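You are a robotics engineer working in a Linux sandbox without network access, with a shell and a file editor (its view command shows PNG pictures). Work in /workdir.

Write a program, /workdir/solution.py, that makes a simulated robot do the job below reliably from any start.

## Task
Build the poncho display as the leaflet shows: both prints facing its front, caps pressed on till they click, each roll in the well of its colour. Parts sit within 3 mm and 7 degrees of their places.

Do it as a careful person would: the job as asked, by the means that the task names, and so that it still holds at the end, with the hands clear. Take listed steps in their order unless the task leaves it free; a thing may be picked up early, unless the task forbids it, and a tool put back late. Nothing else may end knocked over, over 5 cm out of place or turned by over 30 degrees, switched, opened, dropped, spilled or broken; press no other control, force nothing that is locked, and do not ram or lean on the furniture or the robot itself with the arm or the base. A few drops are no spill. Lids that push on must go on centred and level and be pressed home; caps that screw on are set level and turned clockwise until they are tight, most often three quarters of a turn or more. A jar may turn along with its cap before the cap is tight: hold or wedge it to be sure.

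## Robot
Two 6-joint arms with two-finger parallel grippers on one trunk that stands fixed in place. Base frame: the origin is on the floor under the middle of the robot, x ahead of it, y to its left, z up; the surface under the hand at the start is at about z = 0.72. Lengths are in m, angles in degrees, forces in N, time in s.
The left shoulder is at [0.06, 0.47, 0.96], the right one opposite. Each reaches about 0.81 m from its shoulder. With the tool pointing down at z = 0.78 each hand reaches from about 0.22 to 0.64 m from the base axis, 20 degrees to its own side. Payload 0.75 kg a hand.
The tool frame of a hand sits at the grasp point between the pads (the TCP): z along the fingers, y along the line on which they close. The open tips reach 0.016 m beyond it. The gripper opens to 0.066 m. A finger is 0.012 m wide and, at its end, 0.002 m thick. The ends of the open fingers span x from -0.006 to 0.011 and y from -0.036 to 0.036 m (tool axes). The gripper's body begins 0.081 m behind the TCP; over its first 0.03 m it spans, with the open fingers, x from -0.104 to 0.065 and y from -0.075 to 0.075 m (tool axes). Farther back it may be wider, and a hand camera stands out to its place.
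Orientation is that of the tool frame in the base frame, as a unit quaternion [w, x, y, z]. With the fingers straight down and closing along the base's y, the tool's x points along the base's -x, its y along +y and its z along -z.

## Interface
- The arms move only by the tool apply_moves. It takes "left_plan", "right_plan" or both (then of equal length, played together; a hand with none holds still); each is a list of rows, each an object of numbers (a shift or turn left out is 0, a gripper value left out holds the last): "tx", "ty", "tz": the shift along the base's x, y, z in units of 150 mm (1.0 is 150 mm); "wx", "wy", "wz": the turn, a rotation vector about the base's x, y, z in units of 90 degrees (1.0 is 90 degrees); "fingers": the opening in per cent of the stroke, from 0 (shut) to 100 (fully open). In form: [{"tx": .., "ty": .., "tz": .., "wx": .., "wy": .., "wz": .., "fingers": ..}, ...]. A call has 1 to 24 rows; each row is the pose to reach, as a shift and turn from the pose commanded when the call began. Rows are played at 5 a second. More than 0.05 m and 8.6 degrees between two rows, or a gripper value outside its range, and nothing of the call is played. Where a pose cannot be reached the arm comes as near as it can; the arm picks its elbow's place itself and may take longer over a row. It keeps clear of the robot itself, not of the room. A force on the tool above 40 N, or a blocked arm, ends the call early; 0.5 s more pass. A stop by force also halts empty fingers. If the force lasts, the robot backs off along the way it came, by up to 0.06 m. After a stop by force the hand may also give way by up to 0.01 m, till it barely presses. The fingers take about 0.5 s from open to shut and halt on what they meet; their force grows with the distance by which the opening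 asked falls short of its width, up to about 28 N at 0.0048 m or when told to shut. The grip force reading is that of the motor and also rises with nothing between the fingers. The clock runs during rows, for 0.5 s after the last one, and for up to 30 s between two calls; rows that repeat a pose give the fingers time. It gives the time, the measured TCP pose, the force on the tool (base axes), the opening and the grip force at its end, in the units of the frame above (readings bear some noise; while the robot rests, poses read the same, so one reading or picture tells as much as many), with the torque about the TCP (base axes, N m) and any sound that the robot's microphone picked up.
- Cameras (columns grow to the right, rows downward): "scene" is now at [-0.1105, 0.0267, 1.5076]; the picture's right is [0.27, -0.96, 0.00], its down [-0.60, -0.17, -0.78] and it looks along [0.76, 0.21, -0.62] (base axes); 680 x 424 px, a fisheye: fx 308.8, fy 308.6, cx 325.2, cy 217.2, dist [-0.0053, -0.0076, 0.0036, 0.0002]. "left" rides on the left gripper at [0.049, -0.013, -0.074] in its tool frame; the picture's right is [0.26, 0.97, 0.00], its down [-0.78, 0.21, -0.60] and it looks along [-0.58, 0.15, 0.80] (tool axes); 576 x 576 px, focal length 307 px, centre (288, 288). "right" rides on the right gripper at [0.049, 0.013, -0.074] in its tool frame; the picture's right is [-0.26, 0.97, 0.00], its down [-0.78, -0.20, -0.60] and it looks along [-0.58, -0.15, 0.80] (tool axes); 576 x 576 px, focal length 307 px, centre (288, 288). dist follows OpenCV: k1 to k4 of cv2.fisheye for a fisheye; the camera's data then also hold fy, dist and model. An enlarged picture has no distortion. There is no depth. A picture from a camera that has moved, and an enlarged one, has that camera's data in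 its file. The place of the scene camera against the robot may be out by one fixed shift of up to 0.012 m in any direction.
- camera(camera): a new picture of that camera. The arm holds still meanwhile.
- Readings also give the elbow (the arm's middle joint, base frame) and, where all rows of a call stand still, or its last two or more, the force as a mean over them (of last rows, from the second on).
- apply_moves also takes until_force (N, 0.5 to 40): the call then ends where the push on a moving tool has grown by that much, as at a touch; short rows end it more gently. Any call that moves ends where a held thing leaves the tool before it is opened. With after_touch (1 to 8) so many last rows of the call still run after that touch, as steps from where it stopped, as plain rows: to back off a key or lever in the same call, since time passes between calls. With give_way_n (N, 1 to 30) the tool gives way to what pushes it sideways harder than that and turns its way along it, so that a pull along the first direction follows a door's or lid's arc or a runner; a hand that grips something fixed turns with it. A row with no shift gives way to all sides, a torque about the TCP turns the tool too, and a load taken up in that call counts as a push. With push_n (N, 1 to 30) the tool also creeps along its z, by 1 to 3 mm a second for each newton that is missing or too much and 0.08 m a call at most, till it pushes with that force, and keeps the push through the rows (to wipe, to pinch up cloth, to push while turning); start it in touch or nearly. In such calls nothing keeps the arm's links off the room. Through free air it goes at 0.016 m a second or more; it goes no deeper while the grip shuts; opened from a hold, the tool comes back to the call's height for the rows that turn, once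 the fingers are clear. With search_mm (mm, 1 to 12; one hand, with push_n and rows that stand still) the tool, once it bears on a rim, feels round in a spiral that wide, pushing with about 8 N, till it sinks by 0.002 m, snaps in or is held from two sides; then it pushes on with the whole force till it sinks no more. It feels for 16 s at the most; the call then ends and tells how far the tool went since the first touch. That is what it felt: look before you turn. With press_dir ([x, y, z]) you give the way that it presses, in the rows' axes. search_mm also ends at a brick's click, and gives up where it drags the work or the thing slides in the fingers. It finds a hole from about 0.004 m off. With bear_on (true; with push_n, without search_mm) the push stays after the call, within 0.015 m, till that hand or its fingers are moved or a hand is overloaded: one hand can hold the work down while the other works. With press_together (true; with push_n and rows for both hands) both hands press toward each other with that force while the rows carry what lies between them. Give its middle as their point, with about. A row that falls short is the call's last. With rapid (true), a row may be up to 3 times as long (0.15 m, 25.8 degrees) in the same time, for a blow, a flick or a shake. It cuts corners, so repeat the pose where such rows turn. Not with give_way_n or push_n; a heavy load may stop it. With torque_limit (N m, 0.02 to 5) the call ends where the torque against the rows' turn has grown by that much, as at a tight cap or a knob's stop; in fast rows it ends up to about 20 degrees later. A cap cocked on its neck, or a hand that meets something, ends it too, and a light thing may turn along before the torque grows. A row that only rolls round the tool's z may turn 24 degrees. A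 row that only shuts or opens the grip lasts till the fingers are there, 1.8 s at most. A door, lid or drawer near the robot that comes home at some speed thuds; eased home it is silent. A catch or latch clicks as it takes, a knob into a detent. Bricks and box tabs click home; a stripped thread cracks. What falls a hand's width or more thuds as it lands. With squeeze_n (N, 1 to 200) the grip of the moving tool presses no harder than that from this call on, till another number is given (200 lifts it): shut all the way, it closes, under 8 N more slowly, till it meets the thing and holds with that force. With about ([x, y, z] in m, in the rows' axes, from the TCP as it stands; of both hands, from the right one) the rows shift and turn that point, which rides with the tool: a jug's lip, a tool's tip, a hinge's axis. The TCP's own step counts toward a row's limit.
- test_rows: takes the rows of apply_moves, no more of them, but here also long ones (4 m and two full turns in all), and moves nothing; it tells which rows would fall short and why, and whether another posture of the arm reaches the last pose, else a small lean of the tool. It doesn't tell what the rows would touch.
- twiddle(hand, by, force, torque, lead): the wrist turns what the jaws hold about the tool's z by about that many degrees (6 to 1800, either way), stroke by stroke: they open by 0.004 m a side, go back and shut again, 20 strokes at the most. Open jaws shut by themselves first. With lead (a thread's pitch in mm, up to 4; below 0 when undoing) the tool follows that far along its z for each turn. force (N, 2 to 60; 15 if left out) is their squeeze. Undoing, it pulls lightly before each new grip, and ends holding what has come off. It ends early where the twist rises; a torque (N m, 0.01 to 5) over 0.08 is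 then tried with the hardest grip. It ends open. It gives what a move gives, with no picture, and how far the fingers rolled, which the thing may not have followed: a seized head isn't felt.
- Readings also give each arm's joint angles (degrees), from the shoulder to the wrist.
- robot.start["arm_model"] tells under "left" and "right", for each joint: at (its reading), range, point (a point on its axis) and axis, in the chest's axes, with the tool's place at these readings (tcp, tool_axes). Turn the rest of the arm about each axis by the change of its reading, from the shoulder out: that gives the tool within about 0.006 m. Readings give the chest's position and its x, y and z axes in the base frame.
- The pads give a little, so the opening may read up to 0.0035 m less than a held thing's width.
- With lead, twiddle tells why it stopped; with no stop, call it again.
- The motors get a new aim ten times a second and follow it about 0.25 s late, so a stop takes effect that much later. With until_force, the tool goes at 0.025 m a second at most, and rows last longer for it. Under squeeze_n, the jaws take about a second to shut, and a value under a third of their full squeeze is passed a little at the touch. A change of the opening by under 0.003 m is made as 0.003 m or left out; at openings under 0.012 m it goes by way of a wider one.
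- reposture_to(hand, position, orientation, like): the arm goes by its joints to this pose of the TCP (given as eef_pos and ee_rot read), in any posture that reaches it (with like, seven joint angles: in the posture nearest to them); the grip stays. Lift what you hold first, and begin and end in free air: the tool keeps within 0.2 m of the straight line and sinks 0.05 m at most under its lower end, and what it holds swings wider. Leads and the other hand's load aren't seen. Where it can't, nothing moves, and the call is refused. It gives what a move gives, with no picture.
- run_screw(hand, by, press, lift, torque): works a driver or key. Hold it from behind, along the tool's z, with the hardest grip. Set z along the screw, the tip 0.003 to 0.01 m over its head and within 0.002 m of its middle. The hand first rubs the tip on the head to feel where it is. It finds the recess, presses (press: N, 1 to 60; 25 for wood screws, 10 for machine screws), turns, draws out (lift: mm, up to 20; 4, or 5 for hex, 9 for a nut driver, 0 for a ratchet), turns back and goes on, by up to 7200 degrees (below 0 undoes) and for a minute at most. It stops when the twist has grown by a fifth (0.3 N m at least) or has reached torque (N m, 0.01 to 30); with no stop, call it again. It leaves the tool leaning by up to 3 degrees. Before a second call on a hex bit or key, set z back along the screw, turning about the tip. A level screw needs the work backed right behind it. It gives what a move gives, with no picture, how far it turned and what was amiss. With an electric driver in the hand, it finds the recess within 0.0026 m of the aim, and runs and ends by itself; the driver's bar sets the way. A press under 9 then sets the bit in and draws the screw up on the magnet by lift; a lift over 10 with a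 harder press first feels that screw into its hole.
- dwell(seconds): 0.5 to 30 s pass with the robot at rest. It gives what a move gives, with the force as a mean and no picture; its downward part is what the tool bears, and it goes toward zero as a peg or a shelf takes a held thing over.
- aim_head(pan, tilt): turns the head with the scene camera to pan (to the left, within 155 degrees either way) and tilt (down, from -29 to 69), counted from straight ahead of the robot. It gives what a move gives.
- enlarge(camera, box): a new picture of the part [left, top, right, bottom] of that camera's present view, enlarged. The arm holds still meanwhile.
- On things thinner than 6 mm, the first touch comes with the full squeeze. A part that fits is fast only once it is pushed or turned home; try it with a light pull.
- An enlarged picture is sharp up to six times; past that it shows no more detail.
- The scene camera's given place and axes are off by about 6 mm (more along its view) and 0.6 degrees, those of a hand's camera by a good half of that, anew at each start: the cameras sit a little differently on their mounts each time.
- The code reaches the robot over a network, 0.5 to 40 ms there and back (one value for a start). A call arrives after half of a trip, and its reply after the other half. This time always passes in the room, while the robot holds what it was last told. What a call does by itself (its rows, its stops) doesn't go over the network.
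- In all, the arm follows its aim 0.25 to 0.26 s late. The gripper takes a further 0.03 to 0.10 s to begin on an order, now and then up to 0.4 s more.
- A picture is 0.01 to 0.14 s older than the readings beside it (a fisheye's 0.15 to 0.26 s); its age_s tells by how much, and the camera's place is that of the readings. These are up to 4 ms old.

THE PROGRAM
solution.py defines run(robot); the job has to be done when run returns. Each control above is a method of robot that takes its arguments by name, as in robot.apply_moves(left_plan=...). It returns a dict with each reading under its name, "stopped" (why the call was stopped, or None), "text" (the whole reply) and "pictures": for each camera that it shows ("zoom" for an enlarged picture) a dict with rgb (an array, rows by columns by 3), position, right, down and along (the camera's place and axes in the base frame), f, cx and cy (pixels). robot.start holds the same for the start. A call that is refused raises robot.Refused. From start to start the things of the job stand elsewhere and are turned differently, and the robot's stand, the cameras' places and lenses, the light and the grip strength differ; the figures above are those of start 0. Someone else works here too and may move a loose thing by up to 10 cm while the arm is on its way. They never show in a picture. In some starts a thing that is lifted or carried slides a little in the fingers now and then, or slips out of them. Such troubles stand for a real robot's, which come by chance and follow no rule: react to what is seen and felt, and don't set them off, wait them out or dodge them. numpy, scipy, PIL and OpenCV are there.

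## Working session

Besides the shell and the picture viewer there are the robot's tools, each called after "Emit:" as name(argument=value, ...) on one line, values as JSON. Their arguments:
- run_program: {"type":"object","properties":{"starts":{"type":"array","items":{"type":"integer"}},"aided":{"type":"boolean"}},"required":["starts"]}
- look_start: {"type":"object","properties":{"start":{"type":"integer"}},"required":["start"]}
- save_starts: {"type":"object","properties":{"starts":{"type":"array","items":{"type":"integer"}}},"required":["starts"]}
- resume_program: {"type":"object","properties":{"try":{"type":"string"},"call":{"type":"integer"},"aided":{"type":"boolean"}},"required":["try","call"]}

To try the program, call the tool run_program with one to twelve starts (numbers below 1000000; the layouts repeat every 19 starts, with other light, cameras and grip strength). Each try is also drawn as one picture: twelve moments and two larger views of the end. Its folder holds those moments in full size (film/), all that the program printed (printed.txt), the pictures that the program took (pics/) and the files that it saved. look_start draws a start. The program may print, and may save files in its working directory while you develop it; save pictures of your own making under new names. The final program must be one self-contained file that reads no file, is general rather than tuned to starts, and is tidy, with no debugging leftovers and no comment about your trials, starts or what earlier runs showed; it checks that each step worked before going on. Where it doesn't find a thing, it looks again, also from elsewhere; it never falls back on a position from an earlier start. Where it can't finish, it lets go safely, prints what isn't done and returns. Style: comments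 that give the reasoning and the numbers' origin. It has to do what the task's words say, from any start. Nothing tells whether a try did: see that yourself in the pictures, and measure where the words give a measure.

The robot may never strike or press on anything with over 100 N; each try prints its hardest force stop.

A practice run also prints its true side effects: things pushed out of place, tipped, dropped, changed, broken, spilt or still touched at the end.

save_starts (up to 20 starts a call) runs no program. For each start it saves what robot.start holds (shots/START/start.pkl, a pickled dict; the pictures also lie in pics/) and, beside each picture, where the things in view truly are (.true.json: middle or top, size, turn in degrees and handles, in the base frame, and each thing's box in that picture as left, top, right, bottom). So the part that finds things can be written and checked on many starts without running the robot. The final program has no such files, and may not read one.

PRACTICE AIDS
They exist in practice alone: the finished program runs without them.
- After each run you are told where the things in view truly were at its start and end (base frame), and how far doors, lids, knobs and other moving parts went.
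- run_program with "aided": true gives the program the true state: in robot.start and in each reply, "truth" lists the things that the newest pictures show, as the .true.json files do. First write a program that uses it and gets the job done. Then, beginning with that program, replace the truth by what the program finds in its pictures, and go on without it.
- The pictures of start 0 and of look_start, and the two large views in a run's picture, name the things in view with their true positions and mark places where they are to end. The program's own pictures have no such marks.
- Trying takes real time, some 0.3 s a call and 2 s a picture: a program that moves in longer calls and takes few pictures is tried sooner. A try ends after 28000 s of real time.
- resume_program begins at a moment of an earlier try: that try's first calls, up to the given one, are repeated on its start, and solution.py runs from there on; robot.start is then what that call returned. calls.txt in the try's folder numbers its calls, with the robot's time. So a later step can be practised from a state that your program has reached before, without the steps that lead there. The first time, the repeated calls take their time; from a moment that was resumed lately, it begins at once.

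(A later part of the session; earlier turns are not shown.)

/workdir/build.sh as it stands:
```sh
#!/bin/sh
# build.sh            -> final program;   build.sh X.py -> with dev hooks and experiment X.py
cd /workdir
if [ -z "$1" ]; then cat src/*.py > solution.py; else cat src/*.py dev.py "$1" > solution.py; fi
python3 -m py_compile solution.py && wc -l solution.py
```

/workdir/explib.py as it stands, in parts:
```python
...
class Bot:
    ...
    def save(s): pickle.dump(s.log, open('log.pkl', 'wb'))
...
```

```bash
cd /workdir; python3 - <<'E'
from PIL import Image
r='runs/024_start232/'
fs=['film/02_85s.png','film/03_125s.png','film/04_176s.png','pics/078_zoom.png','pics/079_zoom.png','pics/135_zoom.png']
W=Image.new('RGB',(1800,900))
for k,f in enumerate(fs):
    im=Image.open(r+f).convert('RGB')
    if 'film' in f: w,h=im.size; im=im.crop((w*.25,h*.25,w*.75,h*.75))
    im.thumbnail((600,450)) if im.size[0]>600 else None
    s=min(600/im.size[0],450/im.size[1]); im=im.resize((int(im.size[0]*s),int(im.size[1]*s)),Image.LANCZOS)
    W.paste(im,(k%3*600,k//3*450))
W.save('pics/m.png')
E
cat dev.py
```

```text
# ===================================================================== development hooks
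import pickle as _pk, time as _time, io as _io, traceback as _tb, os as _os
np.set_printoptions(precision=2, suppress=True, linewidth=200)
class _Log:
    f = open('dev.txt', 'w'); bin = open('dev.pkl', 'wb'); calls = 0; t = 0; views = 0; truth = None; cpu0 = _time.process_time(); quiet = 0
def log(*a):
    print(f'[{_Log.calls:3d} {_Log.t:5.0f}s]', *a, file=_Log.f, flush=True)
def dump(*a): _pk.dump(a, _Log.bin); _Log.bin.flush()
class _Robot:
    def __init__(s, r): s._r = r; s.start = r.start; s.Refused = r.Refused
    def __getattr__(s, name):
        def call(**kw):
            try: rep = getattr(s._r, name)(**kw)
            except Exception as e: log('REFUSED', name, str(e)[:300]); raise
            finally: _Log.calls += 1
            t0 = _Log.t; _Log.t = rep.get('time_s', _Log.t)
            if rep.get('truth'): _Log.truth = rep['truth']
            if name not in ('enlarge', 'camera'):
                if name == 'reposture_to' and _Log.calls > 3:
                    h = kw['hand']; log('   reposture', h, f'{_Log.t - t0:.1f}s moved', ((np.array(rep[h + '_eef_pos']) - _Log.last[h + '_eef_pos']) * 1e3).round(1))
                _Log.last = rep
                extra = [l for l in rep['text'].split('\n') if l and not l.startswith(('time_s', 'left_', 'right_', 'chest', 'head', 'left joints allow', 'right joints allow', 'stops so far'))]
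                if extra or rep['stopped']: log('   text:', name, extra, rep['stopped'] if rep['stopped'] not in extra else '')
            return rep
        return call
def mmdeg(T): x = untwist(T); return np.r_[x[:3] * 1e3, np.degrees(x[3:])].round(1)
_view = Scene.view
def _view2(self, points, arm=None):
    v = _view(self, points, arm); _Log.views += 1; v.no = _Log.views; v.cam = arm.hand if arm else 'scene'
    dump('view', v.no, v.cam, _Log.calls, cv2.imencode('.jpg', v.rgb[..., ::-1], [1, 94])[1].tobytes(), v.focal, v.centre, v.eye.world(), _Log.truth); return v
Scene.view = _view2
_fit = Scene.fit
_SH = {BOARD: 'BOARD', PLINTH: 'PLINTH', SIGN: 'SIGN', STRIP: 'STRIP', POST: 'POST', CAP: 'CAP', ROLL: 'ROLL'}
def _fit2(self, view, part, doubt=None):
    import sys
    t = _time.process_time(); m = _fit(self, view, part, doubt); dt = _time.process_time() - t
    if sys._getframe(1).f_code.co_name == 'audit' and (m.share > part.shape.sure or not tells(m, part)): return m
    exp = inverse(view.eye.world()) @ part.world(); cov = self.covers(view, part)
    E = visible_edges(view, part.shape, m.relative, cov)
    d = self.belief.doubt(part, view.eye) + spread(0.2, 0.1) if doubt is None else doubt
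    dump('fit', view.no, part.name, _SH[part.shape], exp, d, m.relative, m.share, E.astype(np.float32), [(s.corners.astype(np.float32), s.planes.astype(np.float32), g) for s, g in cov])
    log(f'   fit v{view.no} {view.cam[0]} {part.name} n={m.count} share={m.share:.2f} d={mmdeg(inverse(exp) @ m.relative)} {dt:.1f}s')
    return m
Scene.fit = _fit2
_follow = Arm.follow
def _follow2(self, path, speed=1.0, opening=None, free=True):
    q0 = self.joints.reading.copy(); t0 = _Log.t
    try: _follow(self, path, speed, opening, free)
    finally:
        goal = np.array(path[-1]); T = tool_at(self.hand, goal); e = (self.joints.world()[:3, 3] - T[:3, 3]) * 1e3
        cmd = joints_for(self.hand, self.command)[0]
        dump('move', self.hand, q0, np.array(path) - self.joints.offset, cmd, self.joints.reading.copy(), free, speed, self.width)
        log(f'   {self.hand[0]} move {_Log.t - t0:.1f}s to {T[:3, 3].round(3).tolist()} err {e.round(1)} dq {np.degrees(self.joints.true() - goal).round(2)} w={self.width * 1e3:.1f} F={_Log.last[self.hand + "_ft_force"]}')
Arm.follow = _follow2
_run = Arm.run
def _run2(self, rows, opening=None, forces=None):
    r = _run(self, rows, opening, forces)
    if forces is not None and abs(forces[-1][2]) + abs(forces[0][2]) > 0:
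        log(f'   {self.hand[0]} push {np.round(forces[-1], 1)} err {((self.joints.world() - tool_at(self.hand, rows[-1]))[:3, 3] * 1e3).round(1)} w={self.width * 1e3:.1f} F={_Log.last[self.hand + "_ft_force"]}')
    return r
Arm.run = _run2
class _P(_pk.Pickler):
    def persistent_id(s, o):
        if isinstance(o, _Robot): return ('robot',)
        if isinstance(o, Shape): return ('g', _SH[o])
        if isinstance(o, type) and globals().get(o.__name__) is o and o.__module__ == Scene.__module__: return ('g', o.__name__)
    def reducer_override(s, o):
        if not isinstance(o, (type, Shape, _Robot)) and type(o).__module__ == Scene.__module__ and hasattr(o, '__dict__') and not callable(o): return (object.__new__, (type(o),), o.__dict__)
        return NotImplemented
def checkpoint(job, tag):
    _P(open(f'ck_{_Log.calls}_{tag}.pkl', 'wb')).dump((job, _Log.calls, _Log.views)); log('CHECKPOINT', tag, 'cpu', round(_time.process_time() - _Log.cpu0))
def restore(robot, path):
    class U(_pk.Unpickler):
        def persistent_load(s, p): return robot if p[0] == 'robot' else globals()[p[1]]
    job, _Log.calls, _Log.views = U(open(path, 'rb')).load(); job.planner.__dict__.setdefault('tried', []); return job

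def _trace(cls, name, fmt):
    f = getattr(cls, name)
    def g(self, *a, **k):
        t = _time.process_time(); r = f(self, *a, **k); log(name.upper(), fmt(self, r, *a), f'{_time.process_time() - t:.1f}s cpu'); return r
    g.__name__ = name; setattr(cls, name, g)
def _desc(g): return f"x{g[0,3]*1e3:.0f} z{g[2,3]*1e3:.0f} lean{np.degrees(np.arccos(np.clip(-g[2,2], -1, 1))):.0f} head{np.degrees(np.arctan2(g[1,2],g[0,2])):.0f}{' rolled' if g[2,0]>1e-6 else ''}"
def _at(p): return f'{p.name} at {p.world()[:3, 3].round(3).tolist()} yaw {yaw_of(p.world()):.0f} tilt {tilt_of(p.world()):.0f}'
_trace(Planner, 'leg', lambda s, r, part, *a: f'{part.name} cost {r.cost:.1f} ' + (f'{r.arm.hand} {r.berth.kind} [{_desc(r.grip)}]' + (f' -> [{_desc(r.next_grip)}]' if r.next_grip is not None else '') if r.arm else ''))
_trace(Planner, "hook", lambda s, r, arm, well, *a: f"{arm.hand} well {well[0,3]*1e3:.0f} cost {r[0]:.1f} {_desc(r[1])}")
_trace(Job, "burden", lambda s, r, place: f"{place[:2, 3].round(3).tolist()} {yaw_of(place):.0f} {r:.1f}")
_trace(Fitter, 'height_over', lambda s, r, part, frame: f'{part.name} {r*1e3:.1f} rel {mmdeg(inverse(frame) @ part.world())}')
_trace(Arm, 'haul', lambda s, r, tool, force: f'{s.hand} lag {r[0]*1e3:.1f} err {((s.tool.world()[:3,3]-tool[:3,3])*1e3).round(1)} force {np.round(force, 1)} F {_Log.last[s.hand+"_ft_force"]}')
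_trace(Arm, 'grip', lambda s, r, o: f'{s.hand} {o*1e3:.0f} -> {s.width*1e3:.1f}')
_trace(Scene, 'confirm', lambda s, r, views, part, *a: f'{part.name} {r:.0f}' + (f' grip [{_desc(inverse(part.local))}] {mmdeg(part.local)[:3]}' if part.parent in [x.tool for x in s.arms] else ''))
_trace(Scene, 'find', lambda s, r, part, *a: _at(part) if r else part.name + ' not found')
_trace(Scene, 'well_colours', lambda s, r: [x.colour for x in r])
_trace(Job, 'sits', lambda s, r, part, seat, *a: f'{part.name} {r} {mmdeg(inverse(s.scene.plinth.world() @ seat) @ part.world())}')
_trace(Part, 'lose', lambda s, r: _at(s))
_back = Handler.back_out
def _back2(self): log('TROUBLE', _tb.format_exc()[-700:]); _back(self)
Handler.back_out = _back2
_attempt = Job.attempt
def _attempt2(self, task, *a):
    _Log.step += 1
    if _Log.step <= getattr(self, 'done', 0): return True
    if _Log.step > STOP: return True
    log('STEP', _Log.step, task.__name__, [getattr(x, 'hand', x) for x in a]); r = _attempt(self, task, *a)
    self.done = _Log.step; checkpoint(self, f'step{_Log.step}'); return r
Job.attempt = _attempt2; _Log.step = 0; STOP = 999; RESUME = None
def run(robot):
    robot = _Robot(robot)
    try: (restore(robot, RESUME) if RESUME else Job(robot)).build()
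    except Exception:
        log(_tb.format_exc()); print(_tb.format_exc()[-600:])
```

View /workdir/pics/m.png

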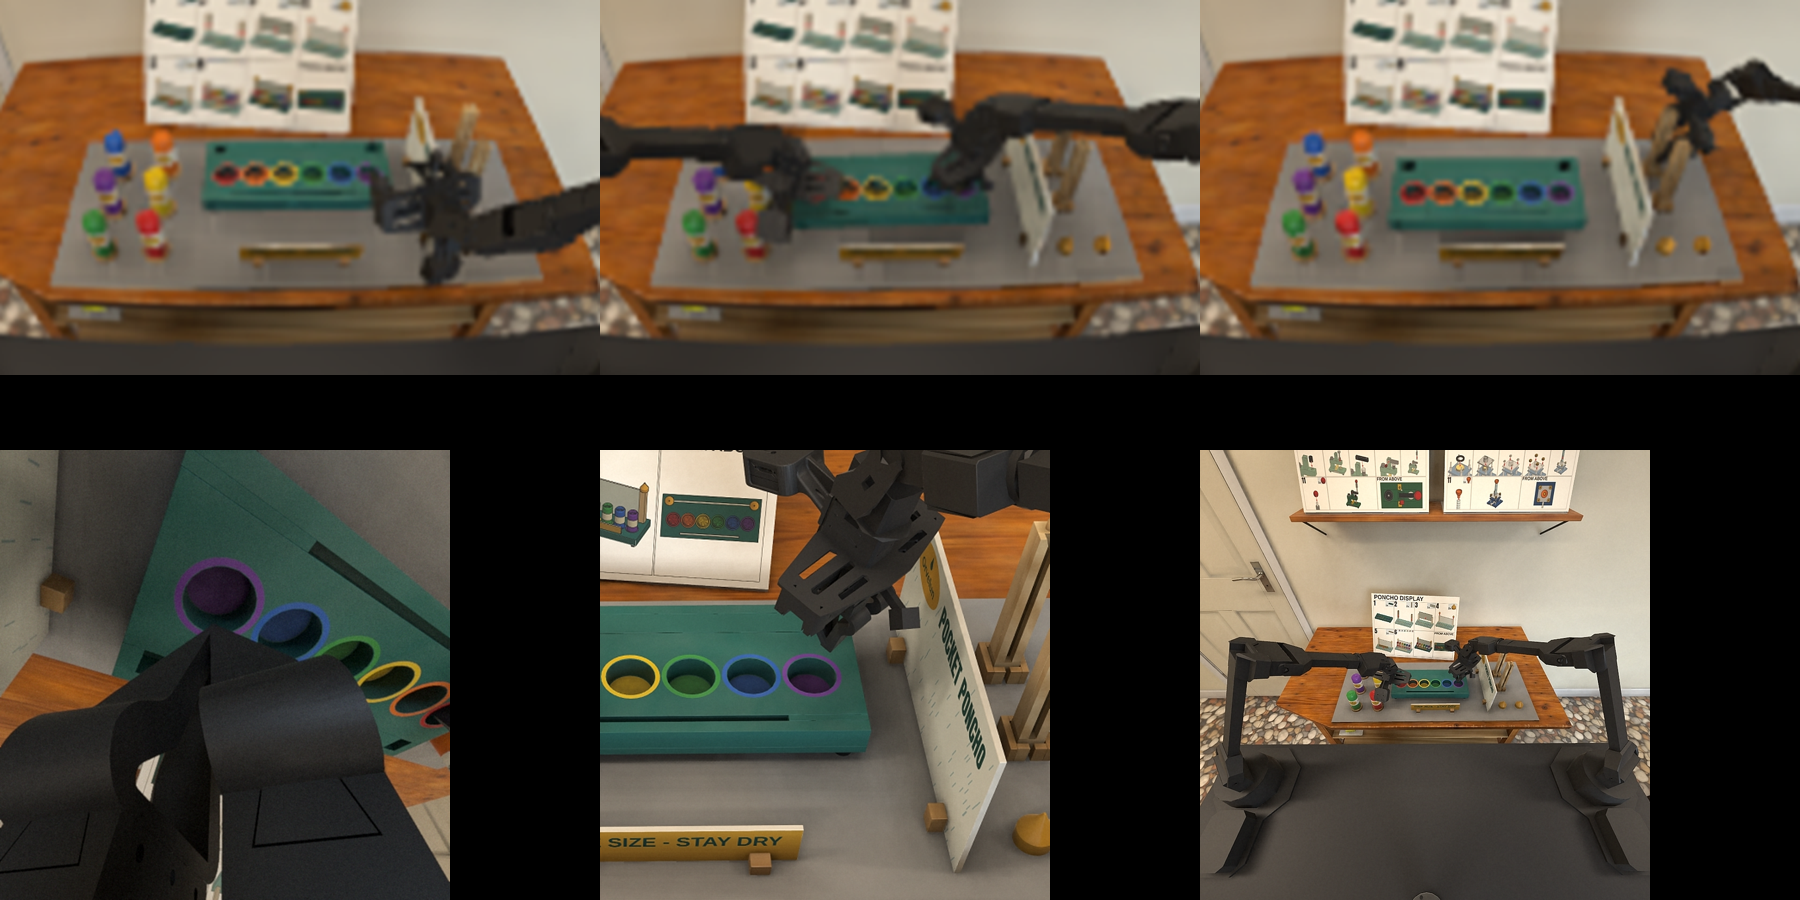

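```bash
cd /workdir; for r in runs/023_*; do echo "$r $(grep -c HAUL $r/dev.txt) last: $(grep HAUL $r/dev.txt | tail -2 | cut -c18-110 | tr '\n' '|')"; done; grep -E "HAUL|CONFIRM plinth|STEP [56]" runs/023_start160/dev.txt | sed -n '9,70p' | cut -c1-130
```

```text
runs/023_start153 62 last:  left lag 1.3 err [0.4 1.3 1.3] force [-3.7 -1.3  0. ] F [4.9, 5.2, 10.1] 0.0s cpu| right lag 2.4 err [ 2.4 -0.4  9.3] force [-9.4 -7.3  0. ] F [9.6, 4.0, 15.0] 0.0s cpu|
runs/023_start154 50 last:  left lag 0.9 err [-0.7 -0.4 -0.3] force [-0.5  0.4  0. ] F [4.9, -4.6, -6.2] 0.0s cpu| right lag 1.3 err [-1.1 -0.7 -0.2] force [-0.3 -0.3  0. ] F [4.9, 4.2, -5.0] 0.0s cpu|
runs/023_start157 0 last: 
runs/023_start158 48 last:  left lag 1.9 err [1.7 0.9 1.1] force [-3.  -2.4  0. ] F [9.5, 1.4, 9.5] 0.0s cpu| right lag 2.9 err [ 2.6  1.3 10.7] force [-9. -8.  0.] F [14.1, 10.8, 15.3] 0.0s cpu|
runs/023_start160 58 last:  left lag 2.7 err [2.3 1.3 4.5] force [-4.6  0.4  0. ] F [2.7, 5.7, 9.0] 0.0s cpu| right lag 2.9 err [ 2.4 -1.7  9.3] force [-10.1  -5.    0. ] F [19.5, 7.9, 14.6] 0.0s cpu|
runs/023_start161 0 last: 
runs/023_start162 0 last: 
runs/023_start165 0 last: 
runs/023_start166 132 last:  left lag 2.8 err [1.3 2.5 4.2] force [-5.8 -1.4  0. ] F [9.5, 6.0, 7.7] 0.0s cpu| right lag 0.7 err [ 0.5 -0.5  8. ] force [-6.6 -4.4  0. ] F [15.4, 9.0, 11.1] 0.0s cpu|
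runs/023_start167 68 last:  left lag 1.9 err [0.3 1.9 4.8] force [-5.1  2.1  0. ] F [11.3, -3.6, 13.6] 0.0s cpu| right lag 5.4 err [ 3.5 -4.1  2.4] force [-5.4  5.3  0. ] F [11.5, -14.9, 11.0] 0.0s cpu|
runs/023_start170 80 last:  left lag 2.8 err [2.3 1.6 8.4] force [-8.1  3.7  0. ] F [17.8, -9.4, 11.9] 0.0s cpu| right lag 0.5 err [ 0.4 -0.3  6.6] force [-9.6 -3.9  0. ] F [15.8, 4.5, 14.8] 0.0s cpu|
runs/023_start185 128 last:  left lag 2.6 err [1.8 1.9 5. ] force [-5.7  0.3  0. ] F [11.0, 0.8, 7.6] 0.0s cpu| right lag 2.8 err [ 1.6 -2.3  6.7] force [-7.9 -2.5  0. ] F [21.0, 6.0, 10.4] 0.0s cpu|
[ 51    65s] STEP 5 place_plinth []
[ 57    78s] CONFIRM plinth 82 0.2s cpu
[ 61    85s] CONFIRM plinth 70 0.3s cpu
[ 63    88s] HAUL left lag 1.7 err [1.4 0.9 0.4] force [0. 0. 0.] F [18.2, -13.1, -5.6] 0.0s cpu
[ 64    90s] HAUL right lag 1.1 err [ 0.1 -1.1 -1.5] force [0. 0. 0.] F [16.1, 13.5, -6.6] 0.0s cpu
[ 65    90s] HAUL left lag 6.0 err [5.1 3.1 3.7] force [-0.2  0.1  0. ] F [20.1, -12.4, -5.7] 0.0s cpu
[ 66    91s] HAUL right lag 4.6 err [ 4.2 -2.   2.4] force [0.1 0.2 0. ] F [16.7, 13.0, -6.5] 0.0s cpu
[ 67    92s] HAUL left lag 9.7 err [8.5 4.7 5.7] force [-1.1  0.3  0. ] F [17.3, -9.4, -4.3] 0.0s cpu
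[ 68    93s] HAUL right lag 6.8 err [ 6.2 -2.8  4.9] force [-0.6 -0.1  0. ] F [14.8, 11.8, -4.4] 0.0s cpu
[ 69    94s] HAUL left lag 6.9 err [5.4 4.2 6.6] force [-2.5  0.7  0. ] F [19.1, -10.1, -1.1] 0.0s cpu
[ 70    95s] HAUL right lag 6.9 err [ 6.1 -3.2  6.9] force [-1.6 -0.4  0. ] F [16.5, 10.6, -1.4] 0.0s cpu
[ 71    96s] HAUL left lag 7.0 err [5.6 4.1 7.3] force [-3.2  0.7  0. ] F [18.9, -8.4, -0.2] 0.0s cpu
[ 72    97s] HAUL right lag 7.1 err [ 6.4 -3.1  8. ] force [-2.6 -0.7  0. ] F [16.6, 9.4, -0.1] 0.0s cpu
[ 73    98s] HAUL left lag 6.7 err [5.6 3.7 7.6] force [-3.9  0.7  0. ] F [18.7, -7.6, 0.4] 0.0s cpu
[ 74    99s] HAUL right lag 8.4 err [ 7.9 -2.7  8.8] force [-3.6 -0.9  0. ] F [13.6, 4.6, 0.7] 0.0s cpu
[ 75   100s] HAUL left lag 4.0 err [3.6 1.9 7.6] force [-4.7  0.8  0. ] F [-4.2, 11.4, 12.6] 0.0s cpu
[ 76   101s] HAUL right lag 8.1 err [ 7.6 -2.9  8.8] force [-5.  -1.4  0. ] F [13.5, 4.2, 12.4] 0.0s cpu
[ 77   102s] HAUL left lag 4.0 err [3.5 1.8 7.3] force [-5.2  0.9  0. ] F [5.1, 3.6, 12.5] 0.0s cpu
[ 78   102s] HAUL right lag 8.1 err [ 7.5 -3.2  9.1] force [-6.3 -1.8  0. ] F [19.1, 8.7, 10.8] 0.0s cpu
[ 79   103s] HAUL left lag 3.8 err [3.4 1.8 7.3] force [-5.8  1.1  0. ] F [10.9, -1.0, 12.8] 0.0s cpu
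[ 80   104s] HAUL right lag 7.0 err [ 6.1 -3.4  9.1] force [-7.6 -2.2  0. ] F [17.2, 4.4, 10.5] 0.0s cpu
[ 81   105s] HAUL left lag 3.5 err [3.1 1.8 7.2] force [-6.3  1.2  0. ] F [12.1, -1.2, 11.6] 0.0s cpu
[ 82   106s] HAUL right lag 6.0 err [ 4.9 -3.6  9.2] force [-8.5 -2.4  0. ] F [9.1, -3.8, 13.2] 0.0s cpu
[ 83   107s] HAUL left lag 3.0 err [2.6 1.6 7.2] force [-6.8  1.3  0. ] F [14.1, -2.4, 12.0] 0.0s cpu
[ 84   108s] HAUL right lag 5.9 err [ 4.5 -3.7  9.2] force [-9.1 -2.4  0. ] F [18.4, 3.2, 14.0] 0.0s cpu
[ 85   109s] HAUL left lag 2.9 err [2.5 1.6 7.3] force [-7.2  1.4  0. ] F [9.7, 2.6, 11.8] 0.0s cpu
[ 86   110s] HAUL right lag 5.4 err [ 3.9 -3.8  9. ] force [-9.6 -2.3  0. ] F [13.9, -2.6, 14.4] 0.0s cpu
[ 87   111s] HAUL left lag 2.6 err [2.1 1.5 7.3] force [-7.5  1.4  0. ] F [11.9, 1.5, 12.2] 0.0s cpu
[ 88   112s] HAUL right lag 5.3 err [ 3.6 -3.8  9. ] force [-10.   -2.1   0. ] F [13.3, -4.3, 14.9] 0.0s cpu
[ 89   113s] HAUL left lag 2.5 err [1.9 1.5 7.2] force [-7.8  1.4  0. ] F [14.4, -1.6, 11.8] 0.0s cpu
[ 90   114s] HAUL right lag 5.0 err [ 3.2 -3.9  9.2] force [-10.3  -1.9   0. ] F [14.2, -3.9, 17.2] 0.0s cpu
[ 91   114s] HAUL left lag 2.4 err [1.8 1.5 7.4] force [-8.   1.4  0. ] F [15.1, -3.2, 11.2] 0.0s cpu
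[ 92   115s] HAUL right lag 4.8 err [ 3.  -3.8  9.2] force [-10.5  -1.6   0. ] F [13.5, -5.2, 17.3] 0.0s cpu
[ 93   116s] HAUL left lag 2.3 err [1.6 1.6 7.4] force [-8.2  1.4  0. ] F [16.2, -2.3, 13.1] 0.0s cpu
[ 94   117s] HAUL right lag 4.7 err [ 2.8 -3.8  9.2] force [-10.7  -1.3   0. ] F [11.5, -7.7, 18.7] 0.0s cpu
[ 95   118s] HAUL left lag 1.9 err [0.9 1.7 6.9] force [-8.4  1.3  0. ] F [6.8, 6.7, 12.0] 0.0s cpu
[ 96   119s] HAUL right lag 4.5 err [ 2.5 -3.7  9.1] force [-10.8  -1.    0. ] F [12.3, -8.6, 16.6] 0.0s cpu
[ 97   120s] HAUL left lag 1.8 err [0.6 1.7 6.9] force [-8.4  1.1  0. ] F [16.5, -1.3, 14.3] 0.0s cpu
[ 98   121s] HAUL right lag 4.4 err [ 2.3 -3.7  9.1] force [-10.9  -0.7   0. ] F [12.8, -7.0, 16.9] 0.0s cpu
[ 99   122s] HAUL left lag 1.7 err [0.5 1.6 7. ] force [-8.3  0.9  0. ] F [7.5, 6.7, 11.5] 0.0s cpu
[100   123s] HAUL right lag 4.5 err [ 2.1 -3.9  9. ] force [-11.   -0.3   0. ] F [12.9, -9.0, 18.4] 0.0s cpu
[103   125s] CONFIRM plinth 68 0.5s cpu
[104   127s] HAUL left lag 8.2 err [7.8 2.3 4. ] force [0. 0. 0.] F [9.6, -6.6, 8.0] 0.0s cpu
[105   128s] HAUL right lag 9.4 err [9.3 1.1 8.2] force [0. 0. 0.] F [15.8, 11.3, -4.2] 0.0s cpu
[106   129s] HAUL left lag 7.4 err [6.  4.4 4.6] force [-1.4  0.6  0. ] F [15.6, -8.5, -5.0] 0.0s cpu
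[107   130s] HAUL right lag 6.4 err [6.4 0.  9. ] force [-2.1 -1.3  0. ] F [15.0, 12.0, -1.6] 0.0s cpu
[108   130s] HAUL left lag 4.1 err [3.1 2.7 4.9] force [-2.2  0.6  0. ] F [-4.8, 7.5, 8.8] 0.0s cpu
[109   131s] HAUL right lag 6.0 err [ 6.  -0.3  9.1] force [-3.5 -2.   0. ] F [2.7, -2.0, 10.7] 0.0s cpu
[110   132s] HAUL left lag 4.0 err [3.  2.7 4.9] force [-2.5  0.5  0. ] F [-4.0, 7.9, 8.2] 0.0s cpu
[111   133s] HAUL right lag 6.1 err [ 6.1 -0.5  9.1] force [-4.8 -2.7  0. ] F [4.8, -0.2, 12.5] 0.0s cpu
[112   134s] HAUL left lag 4.0 err [3.1 2.5 4.8] force [-2.8  0.4  0. ] F [-6.2, 10.5, 8.7] 0.0s cpu
[113   135s] HAUL right lag 5.4 err [ 5.3 -0.7  9.2] force [-6.  -3.3  0. ] F [5.9, -0.9, 11.9] 0.0s cpu
[114   136s] HAUL left lag 3.6 err [3.  2.  4.6] force [-3.2  0.4  0. ] F [-0.9, 6.0, 8.0] 0.0s cpu
[115   137s] HAUL right lag 5.1 err [ 5.  -0.8  9.2] force [-7.  -3.8  0. ] F [15.8, 7.4, 12.0] 0.0s cpu
[116   138s] HAUL left lag 3.5 err [2.9 2.  4.5] force [-3.5  0.4  0. ] F [-2.8, 9.7, 7.2] 0.0s cpu
[117   139s] HAUL right lag 4.6 err [ 4.5 -1.   9.2] force [-8.  -4.2  0. ] F [14.2, 6.5, 12.9] 0.0s cpu
[118   140s] HAUL left lag 3.1 err [2.6 1.7 4.4] force [-3.9  0.4  0. ] F [-1.5, 7.8, 7.8] 0.0s cpu
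[119   141s] HAUL right lag 4.4 err [ 4.2 -1.2  9.2] force [-8.9 -4.6  0. ] F [19.6, 9.0, 12.8] 0.0s cpu
[120   142s] HAUL left lag 3.0 err [2.5 1.7 4.5] force [-4.3  0.4  0. ] F [4.4, 3.8, 8.8] 0.0s cpu
[121   142s] HAUL right lag 3.6 err [ 3.3 -1.5  9.1] force [-9.6 -4.9  0. ] F [13.1, 2.2, 15.3] 0.0s cpu
[122   143s] HAUL left lag 2.7 err [2.3 1.3 4.5] force [-4.6  0.4  0. ] F [2.7, 5.7, 9.0] 0.0s cpu
[123   144s] HAUL right lag 2.9 err [ 2.4 -1.7  9.3] force [-10.1  -5.    0. ] F [19.5, 7.9, 14.6] 0.0s cpu
```

```bash
cd /workdir; echo "STOP = 7" > x3.py; ./build.sh x3.py
```

```text
2753 solution.py
```

Emit:
run_program(starts=[232,245], aided=true)

```text
start 232: the program ran to its end; ended at 384 s after 262 calls; force stops 0; side effects: none; picture: runs/025_start232/film.png
truly, at the start (base frame, m): display plinth middle [0.543, -0.042, 0.749], turned -90.0 degrees; display sign middle [0.499, -0.262, 0.797], turned -180.0 degrees; shelf strip middle [0.378, -0.043, 0.749], turned -90.0 degrees; grooved post middle [0.575, -0.342, 0.812], turned -180.0 degrees; grooved post middle [0.49, -0.342, 0.812], turned -180.0 degrees; red poncho roll middle [0.392, 0.197, 0.776], turned -90.0 degrees; orange poncho roll middle [0.572, 0.198, 0.776], turned -90.0 degrees; yellow poncho roll middle [0.482, 0.198, 0.776], turned -90.0 degrees; green poncho roll middle [0.391, 0.287, 0.776], turned -90.0 degrees; blue poncho roll middle [0.571, 0.288, 0.776], turned -90.0 degrees; purple poncho roll middle [0.481, 0.288, 0.776], turned -90.0 degrees; drop cap middle [0.394, -0.327, 0.746], turned 90.0 degrees; drop cap middle [0.395, -0.397, 0.746], turned 90.0 degrees; grey parts board middle [0.493, -0.042, 0.733], turned -90.0 degrees
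truly, at the end (base frame, m): display plinth middle [0.487, -0.004, 0.749], turned -90.0 degrees; display sign middle [0.498, -0.26, 0.797], turned -180.0 degrees; shelf strip middle [0.377, -0.041, 0.749], turned -90.0 degrees; grooved post middle [0.539, 0.135, 0.832], turned -91.0 degrees; grooved post middle [0.537, -0.144, 0.832], turned 90.0 degrees; red poncho roll middle [0.391, 0.199, 0.776], turned -90.0 degrees; orange poncho roll middle [0.571, 0.2, 0.776], turned -90.0 degrees; yellow poncho roll middle [0.48, 0.201, 0.776], turned -88.0 degrees; green poncho roll middle [0.39, 0.289, 0.776], turned -90.0 degrees; blue poncho roll middle [0.57, 0.29, 0.776], turned -90.0 degrees; purple poncho roll middle [0.48, 0.29, 0.776], turned -90.0 degrees; drop cap middle [0.393, -0.326, 0.746], turned 90.0 degrees; drop cap middle [0.394, -0.396, 0.746], turned 90.0 degrees; grey parts board middle [0.491, -0.04, 0.733], turned -90.0 degrees; poncho display leaflet middle [0.797, 0.05, 0.853], turned -96.0 degrees
Not in place: sign, red roll, orange roll, yellow roll, green roll, blue roll, purple roll, strip, cap, cap

start 245: the program ran to its end; ended at 255 s after 166 calls; force stops 0; side effects: none; picture: runs/025_start245/film.png
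truly, at the start (base frame, m): display plinth middle [0.489, -0.006, 0.749], turned 109.0 degrees; display sign middle [0.395, -0.22, 0.797], turned 179.0 degrees; shelf strip middle [0.277, 0.001, 0.749], turned -91.0 degrees; grooved post middle [0.469, -0.301, 0.812], turned 179.0 degrees; grooved post middle [0.384, -0.3, 0.812], turned 179.0 degrees; red poncho roll middle [0.295, 0.241, 0.776], turned -91.0 degrees; orange poncho roll middle [0.475, 0.239, 0.776], turned -91.0 degrees; yellow poncho roll middle [0.385, 0.24, 0.776], turned -91.0 degrees; green poncho roll middle [0.295, 0.331, 0.776], turned -91.0 degrees; blue poncho roll middle [0.475, 0.329, 0.776], turned -91.0 degrees; purple poncho roll middle [0.385, 0.33, 0.776], turned -91.0 degrees; drop cap middle [0.289, -0.253, 0.746], turned -174.0 degrees; drop cap middle [0.269, -0.353, 0.746], turned 30.0 degrees; grey parts board middle [0.392, 0.0, 0.733], turned -91.0 degrees
truly, at the end (base frame, m): display plinth middle [0.431, -0.005, 0.749], turned 90.0 degrees; display sign middle [0.394, -0.22, 0.797], turned 179.0 degrees; shelf strip middle [0.276, 0.001, 0.749], turned -91.0 degrees; grooved post middle [0.382, -0.145, 0.832], turned 91.0 degrees; grooved post middle [0.379, 0.135, 0.832], turned -90.0 degrees; red poncho roll middle [0.294, 0.241, 0.776], turned -91.0 degrees; orange poncho roll middle [0.474, 0.239, 0.776], turned -91.0 degrees; yellow poncho roll middle [0.384, 0.24, 0.776], turned -91.0 degrees; green poncho roll middle [0.295, 0.331, 0.776], turned -91.0 degrees; blue poncho roll middle [0.475, 0.329, 0.776], turned -91.0 degrees; purple poncho roll middle [0.385, 0.33, 0.776], turned -91.0 degrees; drop cap middle [0.288, -0.253, 0.746], turned -174.0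 degrees; drop cap middle [0.268, -0.352, 0.746], turned 30.0 degrees; grey parts board middle [0.391, 0.0, 0.733], turned -91.0 degrees; poncho display leaflet middle [0.731, 0.032, 0.853], turned -90.0 degrees
place_plinth: stopped in row 2 (right hand): the arm was blocked (hand on something outside); the commanded pose is now the measured one
Not in place: sign, red roll, orange roll, yellow roll, green roll, blue roll, purple roll, strip, cap, cap
```

```bash
cd /workdir; cp final_023.py solution.py; grep -E "HAUL|CONFIRM plinth|STEP [567]|text:|HOOK|repost" runs/025_start245/dev.txt | sed -n '9,90p' | cut -c1-135; echo; grep -E "HAUL|STEP [567]|text:" runs/025_start232/dev.txt | awk 'NR%2==1' | cut -c1-125 | head -50
```

```text
[ 50    70s] STEP 5 place_plinth []
[ 51    70s] HOOK left well 125 cost 0.1 x2 z3 lean10 head0 0.1s cpu
[ 51    70s] HOOK left well 75 cost 0.5 x-1 z2 lean10 head-75 rolled 0.1s cpu
[ 51    70s] HOOK right well -125 cost 0.6 x2 z3 lean22 head0 0.1s cpu
[ 51    70s] HOOK right well -75 cost 0.7 x1 z3 lean22 head60 0.1s cpu
[ 56    84s] CONFIRM plinth 63 0.2s cpu
[ 60    91s] CONFIRM plinth 75 0.2s cpu
[ 62    95s] HAUL left lag 1.3 err [ 0.8  1.  -0.7] force [0. 0. 0.] F [11.7, -12.8, -5.6] 0.0s cpu
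[ 63    96s] HAUL right lag 2.0 err [ 1.5 -1.3 -0.1] force [0. 0. 0.] F [16.6, 13.2, -6.8] 0.0s cpu
[ 64    96s] HAUL left lag 0.7 err [ 0.7  0.3 -0.7] force [-0.  -0.1  0. ] F [11.5, -11.9, -7.1] 0.0s cpu
[ 65    98s] HAUL right lag 6.1 err [ 5.9 -1.6  2.7] force [-0.2  0.   0. ] F [17.5, 11.9, -5.9] 0.0s cpu
[ 66    98s] HAUL left lag 1.2 err [-1.   0.6 -1. ] force [-0.1 -0.1  0. ] F [11.8, -11.9, -7.4] 0.0s cpu
[ 67    99s] HAUL right lag 4.9 err [ 4.6 -1.8  5. ] force [-1.4 -0.5  0. ] F [16.4, 11.2, -3.9] 0.0s cpu
[ 68   100s] HAUL left lag 1.4 err [-0.3 -1.4  0.2] force [ 0.2 -0.3  0. ] F [12.3, -11.8, -6.5] 0.0s cpu
[ 69   101s] HAUL right lag 4.9 err [ 4.5 -2.1  5.9] force [-2.2 -0.8  0. ] F [14.7, 10.2, -1.5] 0.0s cpu
[ 70   102s] HAUL left lag 1.0 err [-0.3 -0.9 -0.8] force [ 0.  -0.1  0. ] F [11.7, -12.8, -7.0] 0.0s cpu
[ 71   103s] HAUL right lag 6.3 err [ 5.5 -3.1  6.6] force [-2.9 -1.   0. ] F [16.3, 9.6, -1.5] 0.0s cpu
[ 72   104s] HAUL left lag 0.3 err [-0.2  0.2 -0.8] force [0. 0. 0.] F [11.9, -12.1, -6.5] 0.0s cpu
[ 73   105s] HAUL right lag 6.0 err [ 4.6 -3.7  6.8] force [-3.7 -1.1  0. ] F [16.4, 9.0, -0.5] 0.0s cpu
[ 74   106s] HAUL left lag 0.9 err [-0.5 -0.8 -0.7] force [ 0.1 -0.   0. ] F [11.9, -12.7, -7.1] 0.0s cpu
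[ 75   107s] HAUL right lag 3.5 err [ 1.9 -3.   6.1] force [-4.3 -1.1  0. ] F [15.1, 8.6, -3.2] 0.0s cpu
[ 76   108s] HAUL left lag 1.0 err [ 1.  -0.2 -0.4] force [0.1 0.1 0. ] F [12.4, -11.4, -6.0] 0.0s cpu
[ 77   109s] HAUL right lag 0.9 err [-0.8 -0.2  5.9] force [-4.4 -0.8  0. ] F [14.2, 7.4, -1.0] 0.0s cpu
[ 78   110s] HAUL left lag 1.3 err [-0.2  1.3 -1. ] force [-0.2  0.2  0. ] F [11.9, -11.5, -6.9] 0.0s cpu
[ 79   110s] HAUL right lag 2.3 err [ 2.2 -0.5  7.6] force [-4.2 -0.6  0. ] F [14.2, 8.9, -0.9] 0.0s cpu
[ 80   111s] HAUL left lag 0.2 err [-0.2  0.  -1.2] force [ 0. -0.  0.] F [11.8, -11.4, -7.1] 0.0s cpu
[ 81   112s] HAUL right lag 1.6 err [1.6 0.  7.9] force [-4.6 -0.8  0. ] F [14.2, 8.4, 0.9] 0.0s cpu
[ 84   114s] CONFIRM plinth 64 0.6s cpu
[ 85   116s] HAUL left lag 0.3 err [ 0.3  0.2 -0.7] force [0. 0. 0.] F [12.2, -12.5, -7.5] 0.0s cpu
[ 86   117s] HAUL right lag 9.1 err [ 8.6 -3.   8.6] force [0. 0. 0.] F [2.2, -1.2, 10.1] 0.0s cpu
[ 87   118s] HAUL left lag 2.6 err [ 0.5 -2.5  0.4] force [-0. -0.  0.] F [7.2, -8.2, -7.6] 0.0s cpu
[ 88   119s] HAUL right lag 17.3 err [16.1 -6.4  8.7] force [-1.4 -0.4  0. ] F [13.6, 6.1, 8.2] 0.0s cpu
[ 89   120s] HAUL left lag 2.4 err [-0.6 -2.4  1.1] force [-0.4  0.5  0. ] F [12.2, -13.4, -8.7] 0.0s cpu
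[ 90   121s] HAUL right lag 16.2 err [15.  -6.2  9. ] force [-3.9 -0.9  0. ] F [16.4, 5.0, 9.1] 0.0s cpu
[ 91   122s] HAUL left lag 1.9 err [-1.1 -1.6  1.4] force [-0.6  0.9  0. ] F [-1.7, -0.4, 7.4] 0.0s cpu
[ 92   122s] HAUL right lag 12.2 err [10.7 -6.   8.9] force [-6.1 -1.4  0. ] F [12.2, -2.0, 11.8] 0.0s cpu
[ 93   124s] HAUL left lag 2.1 err [-1.2 -1.6  1.1] force [-0.6  1.   0. ] F [-1.3, -1.7, 5.7] 0.0s cpu
[ 94   124s] HAUL right lag 11.6 err [10.  -6.   8.8] force [-7.6 -1.4  0. ] F [13.0, -4.1, 13.9] 0.0s cpu
[ 95   125s] HAUL left lag 2.0 err [-1.4 -1.5  1. ] force [-0.5  1.2  0. ] F [-2.9, 0.5, 4.9] 0.0s cpu
[ 96   126s] HAUL right lag 10.3 err [ 8.6 -5.6  8.8] force [-8.9 -1.4  0. ] F [21.9, 3.4, 14.0] 0.0s cpu
[ 97   127s] HAUL left lag 2.1 err [-1.6 -1.3  0.9] force [-0.4  1.3  0. ] F [-5.1, 1.4, 6.1] 0.0s cpu
[ 98   128s] HAUL right lag 9.0 err [ 7.3 -5.3  8.8] force [-9.9 -1.3  0. ] F [16.3, -3.7, 16.1] 0.0s cpu
[ 99   129s] HAUL left lag 2.0 err [-1.4 -1.4  0.6] force [-0.2  1.4  0. ] F [1.8, -4.8, 6.1] 0.0s cpu
[100   130s] HAUL right lag 8.6 err [ 6.8 -5.3  8.9] force [-10.8  -1.1   0. ] F [19.9, -0.7, 17.0] 0.0s cpu
[101   131s] HAUL left lag 1.2 err [ 0.1 -1.2  0.2] force [-0.1  1.5  0. ] F [-0.6, -2.8, 3.9] 0.0s cpu
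[102   132s] HAUL right lag 7.2 err [ 5.3 -4.8  8.9] force [-11.6  -0.8   0. ] F [20.9, -1.4, 17.4] 0.0s cpu
[103   133s] HAUL left lag 0.4 err [ 0.3 -0.3  0.7] force [-0.3  1.7  0. ] F [9.8, -12.7, -7.9] 0.0s cpu
[104   134s] HAUL right lag 6.1 err [ 4.1 -4.5  8.8] force [-12.   -0.5   0. ] F [19.1, -3.8, 17.9] 0.0s cpu
[105   134s] HAUL left lag 0.1 err [0.1 0.  1. ] force [-0.4  1.8  0. ] F [8.1, -11.5, -5.8] 0.0s cpu
[106   135s] HAUL right lag 5.1 err [ 3.2 -3.9  8.7] force [-12.   -0.1   0. ] F [21.0, 1.5, 13.4] 0.0s cpu
[107   136s] HAUL left lag 0.7 err [0.5 0.4 1. ] force [-0.4  1.8  0. ] F [2.4, -5.4, 7.3] 0.0s cpu
[108   137s] HAUL right lag 4.4 err [ 2.3 -3.7  8.8] force [-12.    0.3   0. ] F [20.5, -2.1, 20.5] 0.0s cpu
[109   138s] HAUL left lag 0.8 err [0.6 0.5 0.7] force [-0.4  1.8  0. ] F [1.0, -4.0, 7.5] 0.0s cpu
[110   140s]    text: apply_moves ['stopped in row 2 (right hand): the arm was blocked (hand on something outside); the commanded pose 
[111   140s]    reposture left 0.7s moved [-0.2  0.2  0. ]
[112   141s]    reposture right 0.7s moved [0. 0. 0.]
[117   147s] STEP 6 fit_post [1]
[132   181s] CONFIRM plinth 34 0.2s cpu
[138   196s] CONFIRM plinth 13 0.1s cpu
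[142   202s] CONFIRM plinth 18 0.2s cpu
[142   202s] STEP 7 fit_post [0]
[156   232s] CONFIRM plinth 52 0.3s cpu
[162   248s] CONFIRM plinth 38 0.2s cpu
[166   255s] CONFIRM plinth 54 0.3s cpu

[ 53    82s] STEP 5 place_plinth []
[ 66   107s] HAUL right lag 1.0 err [-0.7  0.8  0.2] force [0. 0. 0.] F [17.1, 10.8, -5.6] 0.0s cpu
[ 68   109s] HAUL right lag 7.8 err [ 5.6 -5.5  2.1] force [ 0.1 -0.   0. ] F [18.5, 10.4, -6.5] 0.0s cpu
[ 70   110s] HAUL right lag 12.4 err [ 8.6 -8.9  4.4] force [-0.6  0.1  0. ] F [11.9, 4.4, -6.4] 0.0s cpu
[ 72   112s] HAUL right lag 11.2 err [ 7.5 -8.3  4.9] force [-1.6  0.3  0. ] F [-7.5, -10.3, 5.8] 0.0s cpu
[ 74   114s] HAUL right lag 12.0 err [ 8.3 -8.6  5.5] force [-2.3  0.7  0. ] F [18.0, 3.7, -3.2] 0.0s cpu
[ 76   116s] HAUL right lag 2.7 err [ 2.1 -1.7  7.7] force [-3.2  1.   0. ] F [16.9, 5.4, -1.0] 0.0s cpu
[ 78   118s] HAUL right lag 7.5 err [ 7.  -2.8  7.3] force [-3.5  1.   0. ] F [12.9, -0.9, 9.9] 0.0s cpu
[ 80   120s] HAUL right lag 9.9 err [ 9.  -4.1  6.9] force [-4.7  0.6  0. ] F [15.0, -0.1, 7.8] 0.0s cpu
[ 82   122s] HAUL right lag 8.8 err [ 7.8 -4.1  7. ] force [-6.2  0.1  0. ] F [19.5, 3.1, 9.2] 0.0s cpu
[ 84   124s] HAUL right lag 8.0 err [ 6.9 -4.   7.3] force [-7.4 -0.1  0. ] F [19.5, 1.0, 10.1] 0.0s cpu
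[ 86   125s] HAUL right lag 6.2 err [ 4.8 -3.9  6.9] force [-8.4 -0.3  0. ] F [13.7, -3.7, 11.7] 0.0s cpu
[ 88   127s] HAUL right lag 6.0 err [ 4.5 -3.9  6.9] force [-9.  -0.3  0. ] F [19.9, -1.6, 12.3] 0.0s cpu
[ 90   129s] HAUL right lag 2.1 err [-1.6 -1.4  6.6] force [-9.5 -0.2  0. ] F [11.4, -6.8, 15.0] 0.0s cpu
[ 95   134s] HAUL right lag 9.5 err [ 6.9 -6.6  3.9] force [0. 0. 0.] F [2.7, -2.4, 14.4] 0.0s cpu
[ 97   136s] HAUL right lag 14.5 err [11.2 -9.2  3. ] force [-0.7  0.3  0. ] F [4.9, -3.0, 7.9] 0.0s cpu
[ 99   138s] HAUL right lag 14.4 err [11.1 -9.1  2.9] force [-1.9  0.5  0. ] F [9.7, -1.3, 8.0] 0.0s cpu
[101   140s] HAUL right lag 13.0 err [10.2 -8.1  3.1] force [-3.1  0.7  0. ] F [7.2, -5.5, 7.4] 0.0s cpu
[103   142s] HAUL right lag 12.6 err [ 9.8 -8.   2.9] force [-4.2  0.8  0. ] F [17.1, 1.0, 8.4] 0.0s cpu
[105   143s] HAUL right lag 9.2 err [ 6.9 -6.1  2.9] force [-5.3  1.   0. ] F [12.4, -3.5, 8.7] 0.0s cpu
[107   145s] HAUL right lag 8.4 err [ 6.1 -5.8  3. ] force [-6.   1.2  0. ] F [9.2, -6.6, 12.7] 0.0s cpu
[109   147s] HAUL right lag 8.0 err [ 5.5 -5.7  2.9] force [-6.5  1.5  0. ] F [20.0, -0.7, 7.9] 0.0s cpu
[111   149s] HAUL right lag 6.7 err [ 4.2 -5.2  2.9] force [-7.   1.8  0. ] F [16.5, -4.2, 8.6] 0.0s cpu
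[113   151s] HAUL right lag 5.7 err [ 3.3 -4.7  2.8] force [-7.2  2.2  0. ] F [10.1, -9.2, 10.5] 0.0s cpu
[115   152s] HAUL right lag 4.4 err [ 2.2 -3.9  2.7] force [-7.3  2.6  0. ] F [3.4, -17.2, 9.4] 0.0s cpu
[117   154s] HAUL right lag 4.1 err [ 1.8 -3.7  2.6] force [-7.3  3.   0. ] F [0.5, -19.9, 9.8] 0.0s cpu
[119   156s] HAUL right lag 3.8 err [ 1.6 -3.5  2.5] force [-7.2  3.5  0. ] F [1.4, -19.6, 10.9] 0.0s cpu
[121   158s] HAUL right lag 3.4 err [ 1.4 -3.1  2.5] force [-7.1  3.9  0. ] F [1.3, -20.3, 9.7] 0.0s cpu
[123   160s] HAUL right lag 3.3 err [ 1.3 -3.   2.4] force [-7.   4.3  0. ] F [1.7, -21.4, 10.2] 0.0s cpu
[140   188s] HAUL right lag 1.4 err [1.3 0.3 0.1] force [0. 0. 0.] F [-6.7, -4.3, 2.2] 0.0s cpu
[142   190s] HAUL right lag 6.7 err [-4.3  5.2 -0. ] force [-0.3 -0.2  0. ] F [8.8, 9.4, -5.8] 0.0s cpu
[144   192s] HAUL right lag 10.3 err [-6.1  8.3  1.7] force [-0.1 -0.6  0. ] F [6.3, 9.6, -4.6] 0.0s cpu
[146   194s] HAUL right lag 12.6 err [-7.7  9.9  3.4] force [ 0.1 -1.3  0. ] F [-15.4, -7.3, 9.9] 0.0s cpu
[148   196s] HAUL right lag 12.3 err [-7.6  9.7  2.8] force [ 0.5 -2.   0. ] F [-1.1, 10.5, 11.9] 0.0s cpu
[150   198s] HAUL right lag 10.6 err [-6.8  8.1  2.7] force [ 0.9 -2.8  0. ] F [-10.5, 1.6, 5.9] 0.0s cpu
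[152   200s] HAUL right lag 9.9 err [-6.4  7.5  2.7] force [ 1.4 -3.3  0. ] F [-1.6, 12.5, 10.1] 0.0s cpu
[154   201s] HAUL right lag 9.7 err [-6.3  7.5  2.7] force [ 1.8 -3.8  0. ] F [-7.9, 7.3, 10.2] 0.0s cpu
[156   203s] HAUL right lag 5.5 err [-3.6  4.2  2.7] force [ 2.2 -4.3  0. ] F [-4.7, 11.4, 9.3] 0.0s cpu
[158   205s] HAUL right lag 1.2 err [-0.5  1.1  3.1] force [ 2.5 -4.5  0. ] F [-18.3, -1.5, 7.8] 0.0s cpu
[160   207s] HAUL right lag 1.8 err [ 1.6 -0.8  3.2] force [ 2.4 -4.7  0. ] F [-10.7, 4.7, 8.7] 0.0s cpu
[165   212s] HAUL right lag 9.8 err [-5.7  8.   1. ] force [0. 0. 0.] F [-8.7, -4.4, 7.3] 0.0s cpu
[167   214s] HAUL right lag 7.9 err [-4.2  6.7  1.3] force [ 0.3 -0.6  0. ] F [9.8, 12.3, -4.1] 0.0s cpu
[169   216s] HAUL right lag 4.1 err [-1.3  3.9  2.4] force [ 0.4 -1.2  0. ] F [9.9, 13.2, -3.9] 0.0s cpu
[171   218s] HAUL right lag 3.0 err [-1.   2.8  2.4] force [ 0.2 -1.6  0. ] F [-13.0, -5.4, 8.0] 0.0s cpu
[173   220s] HAUL right lag 3.0 err [-1.1  2.8  2.4] force [ 0. -2.  0.] F [11.7, 15.9, -2.5] 0.0s cpu
[175   222s] HAUL right lag 2.8 err [-1.   2.6  2.5] force [-0.1 -2.3  0. ] F [4.5, 9.7, 12.1] 0.0s cpu
[177   223s] HAUL right lag 2.9 err [-1.   2.7  2.5] force [-0.2 -2.6  0. ] F [-12.1, -4.3, 5.1] 0.0s cpu
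[179   225s] HAUL right lag 2.8 err [-1.   2.6  2.6] force [-0.3 -2.9  0. ] F [3.7, 9.8, 8.8] 0.0s cpu
[181   227s] HAUL right lag 2.7 err [-1.   2.5  2.5] force [-0.4 -3.2  0. ] F [-2.3, 5.2, 7.0] 0.0s cpu
[183   229s] HAUL right lag 2.8 err [-1.3  2.5  2.6] force [-0.4 -3.5  0. ] F [1.1, 8.6, 7.7] 0.0s cpu
```

```bash
cd /workdir; sed -n 113,300p runs/024_start232/calls.txt | awk '{printf "%s:%d%s ", $1,$2,substr($4,1,1)}'; echo; python3 - <<'E'
from PIL import Image, ImageDraw
import glob,os
r='runs/024_start232/pics/'
fs=sorted(glob.glob(r+'*.png'),key=lambda f:int(os.path.basename(f).split('_')[0]))
fs=[f for f in fs if 135<=int(os.path.basename(f).split('_')[0])<=330]
print(len(fs))
fs=fs[:72]
S=200;W=Image.new('RGB',(S*9,S*8))
for k,f in enumerate(fs):
    im=Image.open(f).convert('RGB'); im.thumbnail((S,S)); ImageDraw.Draw(im).text((3,3),os.path.basename(f)[:3],fill=(255,255,0)); W.paste(im,(k%9*S,k//9*S))
W.save('pics/m.png')
E
```

```text
113:156a 114:156e 115:157e 116:163a 117:166a 118:173a 119:173e 120:173e 121:176a 122:177a 123:179a 124:179e 125:179e 126:186a 127:186e 128:186e 129:190a 130:191a 131:193a 132:193e 133:193e 134:196a 135:198a 136:198e 137:203a 138:203e 139:203e 140:204e 141:205e 142:206e 143:206e 144:214a 145:215e 146:215e 147:218a 148:219a 149:221a 150:221e 151:221e 152:229a 153:229e 154:229e 155:233a 156:235a 157:237a 158:237e 159:237e 160:243a 161:247a 162:247e 163:248e 164:250a 165:252a 166:254a 167:254e 168:254e 169:259a 170:259e 171:264a 172:264e 173:264e 174:269a 175:272a 176:275a 177:275e 178:275e 179:281a 180:285a 181:286a 182:288a 183:288e 184:288e 185:290a 186:292a 187:292e 188:292e 189:294e 190:300a 191:303a 192:306a 193:306e 194:307e 195:315a 196:315e 197:315e 198:317a 199:319a 200:319e 201:324a 202:327a 203:327e 204:327e 205:328e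 206:329e 207:329e 208:330e 209:336a 210:339a 211:339e 212:340e 213:341e 214:343e 215:348a 216:348e 217:348e 218:353a 219:355a 220:355e 221:359a 222:362a 223:362e 224:362e 225:363e 226:363e 227:364e 228:365e 229:365e 230:371a 231:374a 232:374e 233:375e 234:375e 235:379e 236:382e 237:383e 238:385e 239:389e 240:406a 241:410a 242:410e 243:410e 244:416a 245:416e 246:416e 247:420a 248:422a 249:423a 250:423e 251:423e 252:431a 253:435a 254:439a 255:439e 256:439e 257:442a 258:443a 259:443e 260:444e 261:450a 262:455a 263:456a 264:457a 265:457e 266:457e 267:461a 268:463a 269:463e 270:463e 271:464e 272:469a 273:469e 274:469e 275:472a 276:474a 277:475a 278:475e 279:475e 280:484a 281:488a 282:492a 283:494a 284:494e 285:494e 286:500a 287:503a 288:503e 289:503e 290:506a 291:510a 292:510e 293:510e 294:513a 295:515a 296:515e 297:515e 298:516e 299:521a 300:526a 
95
```

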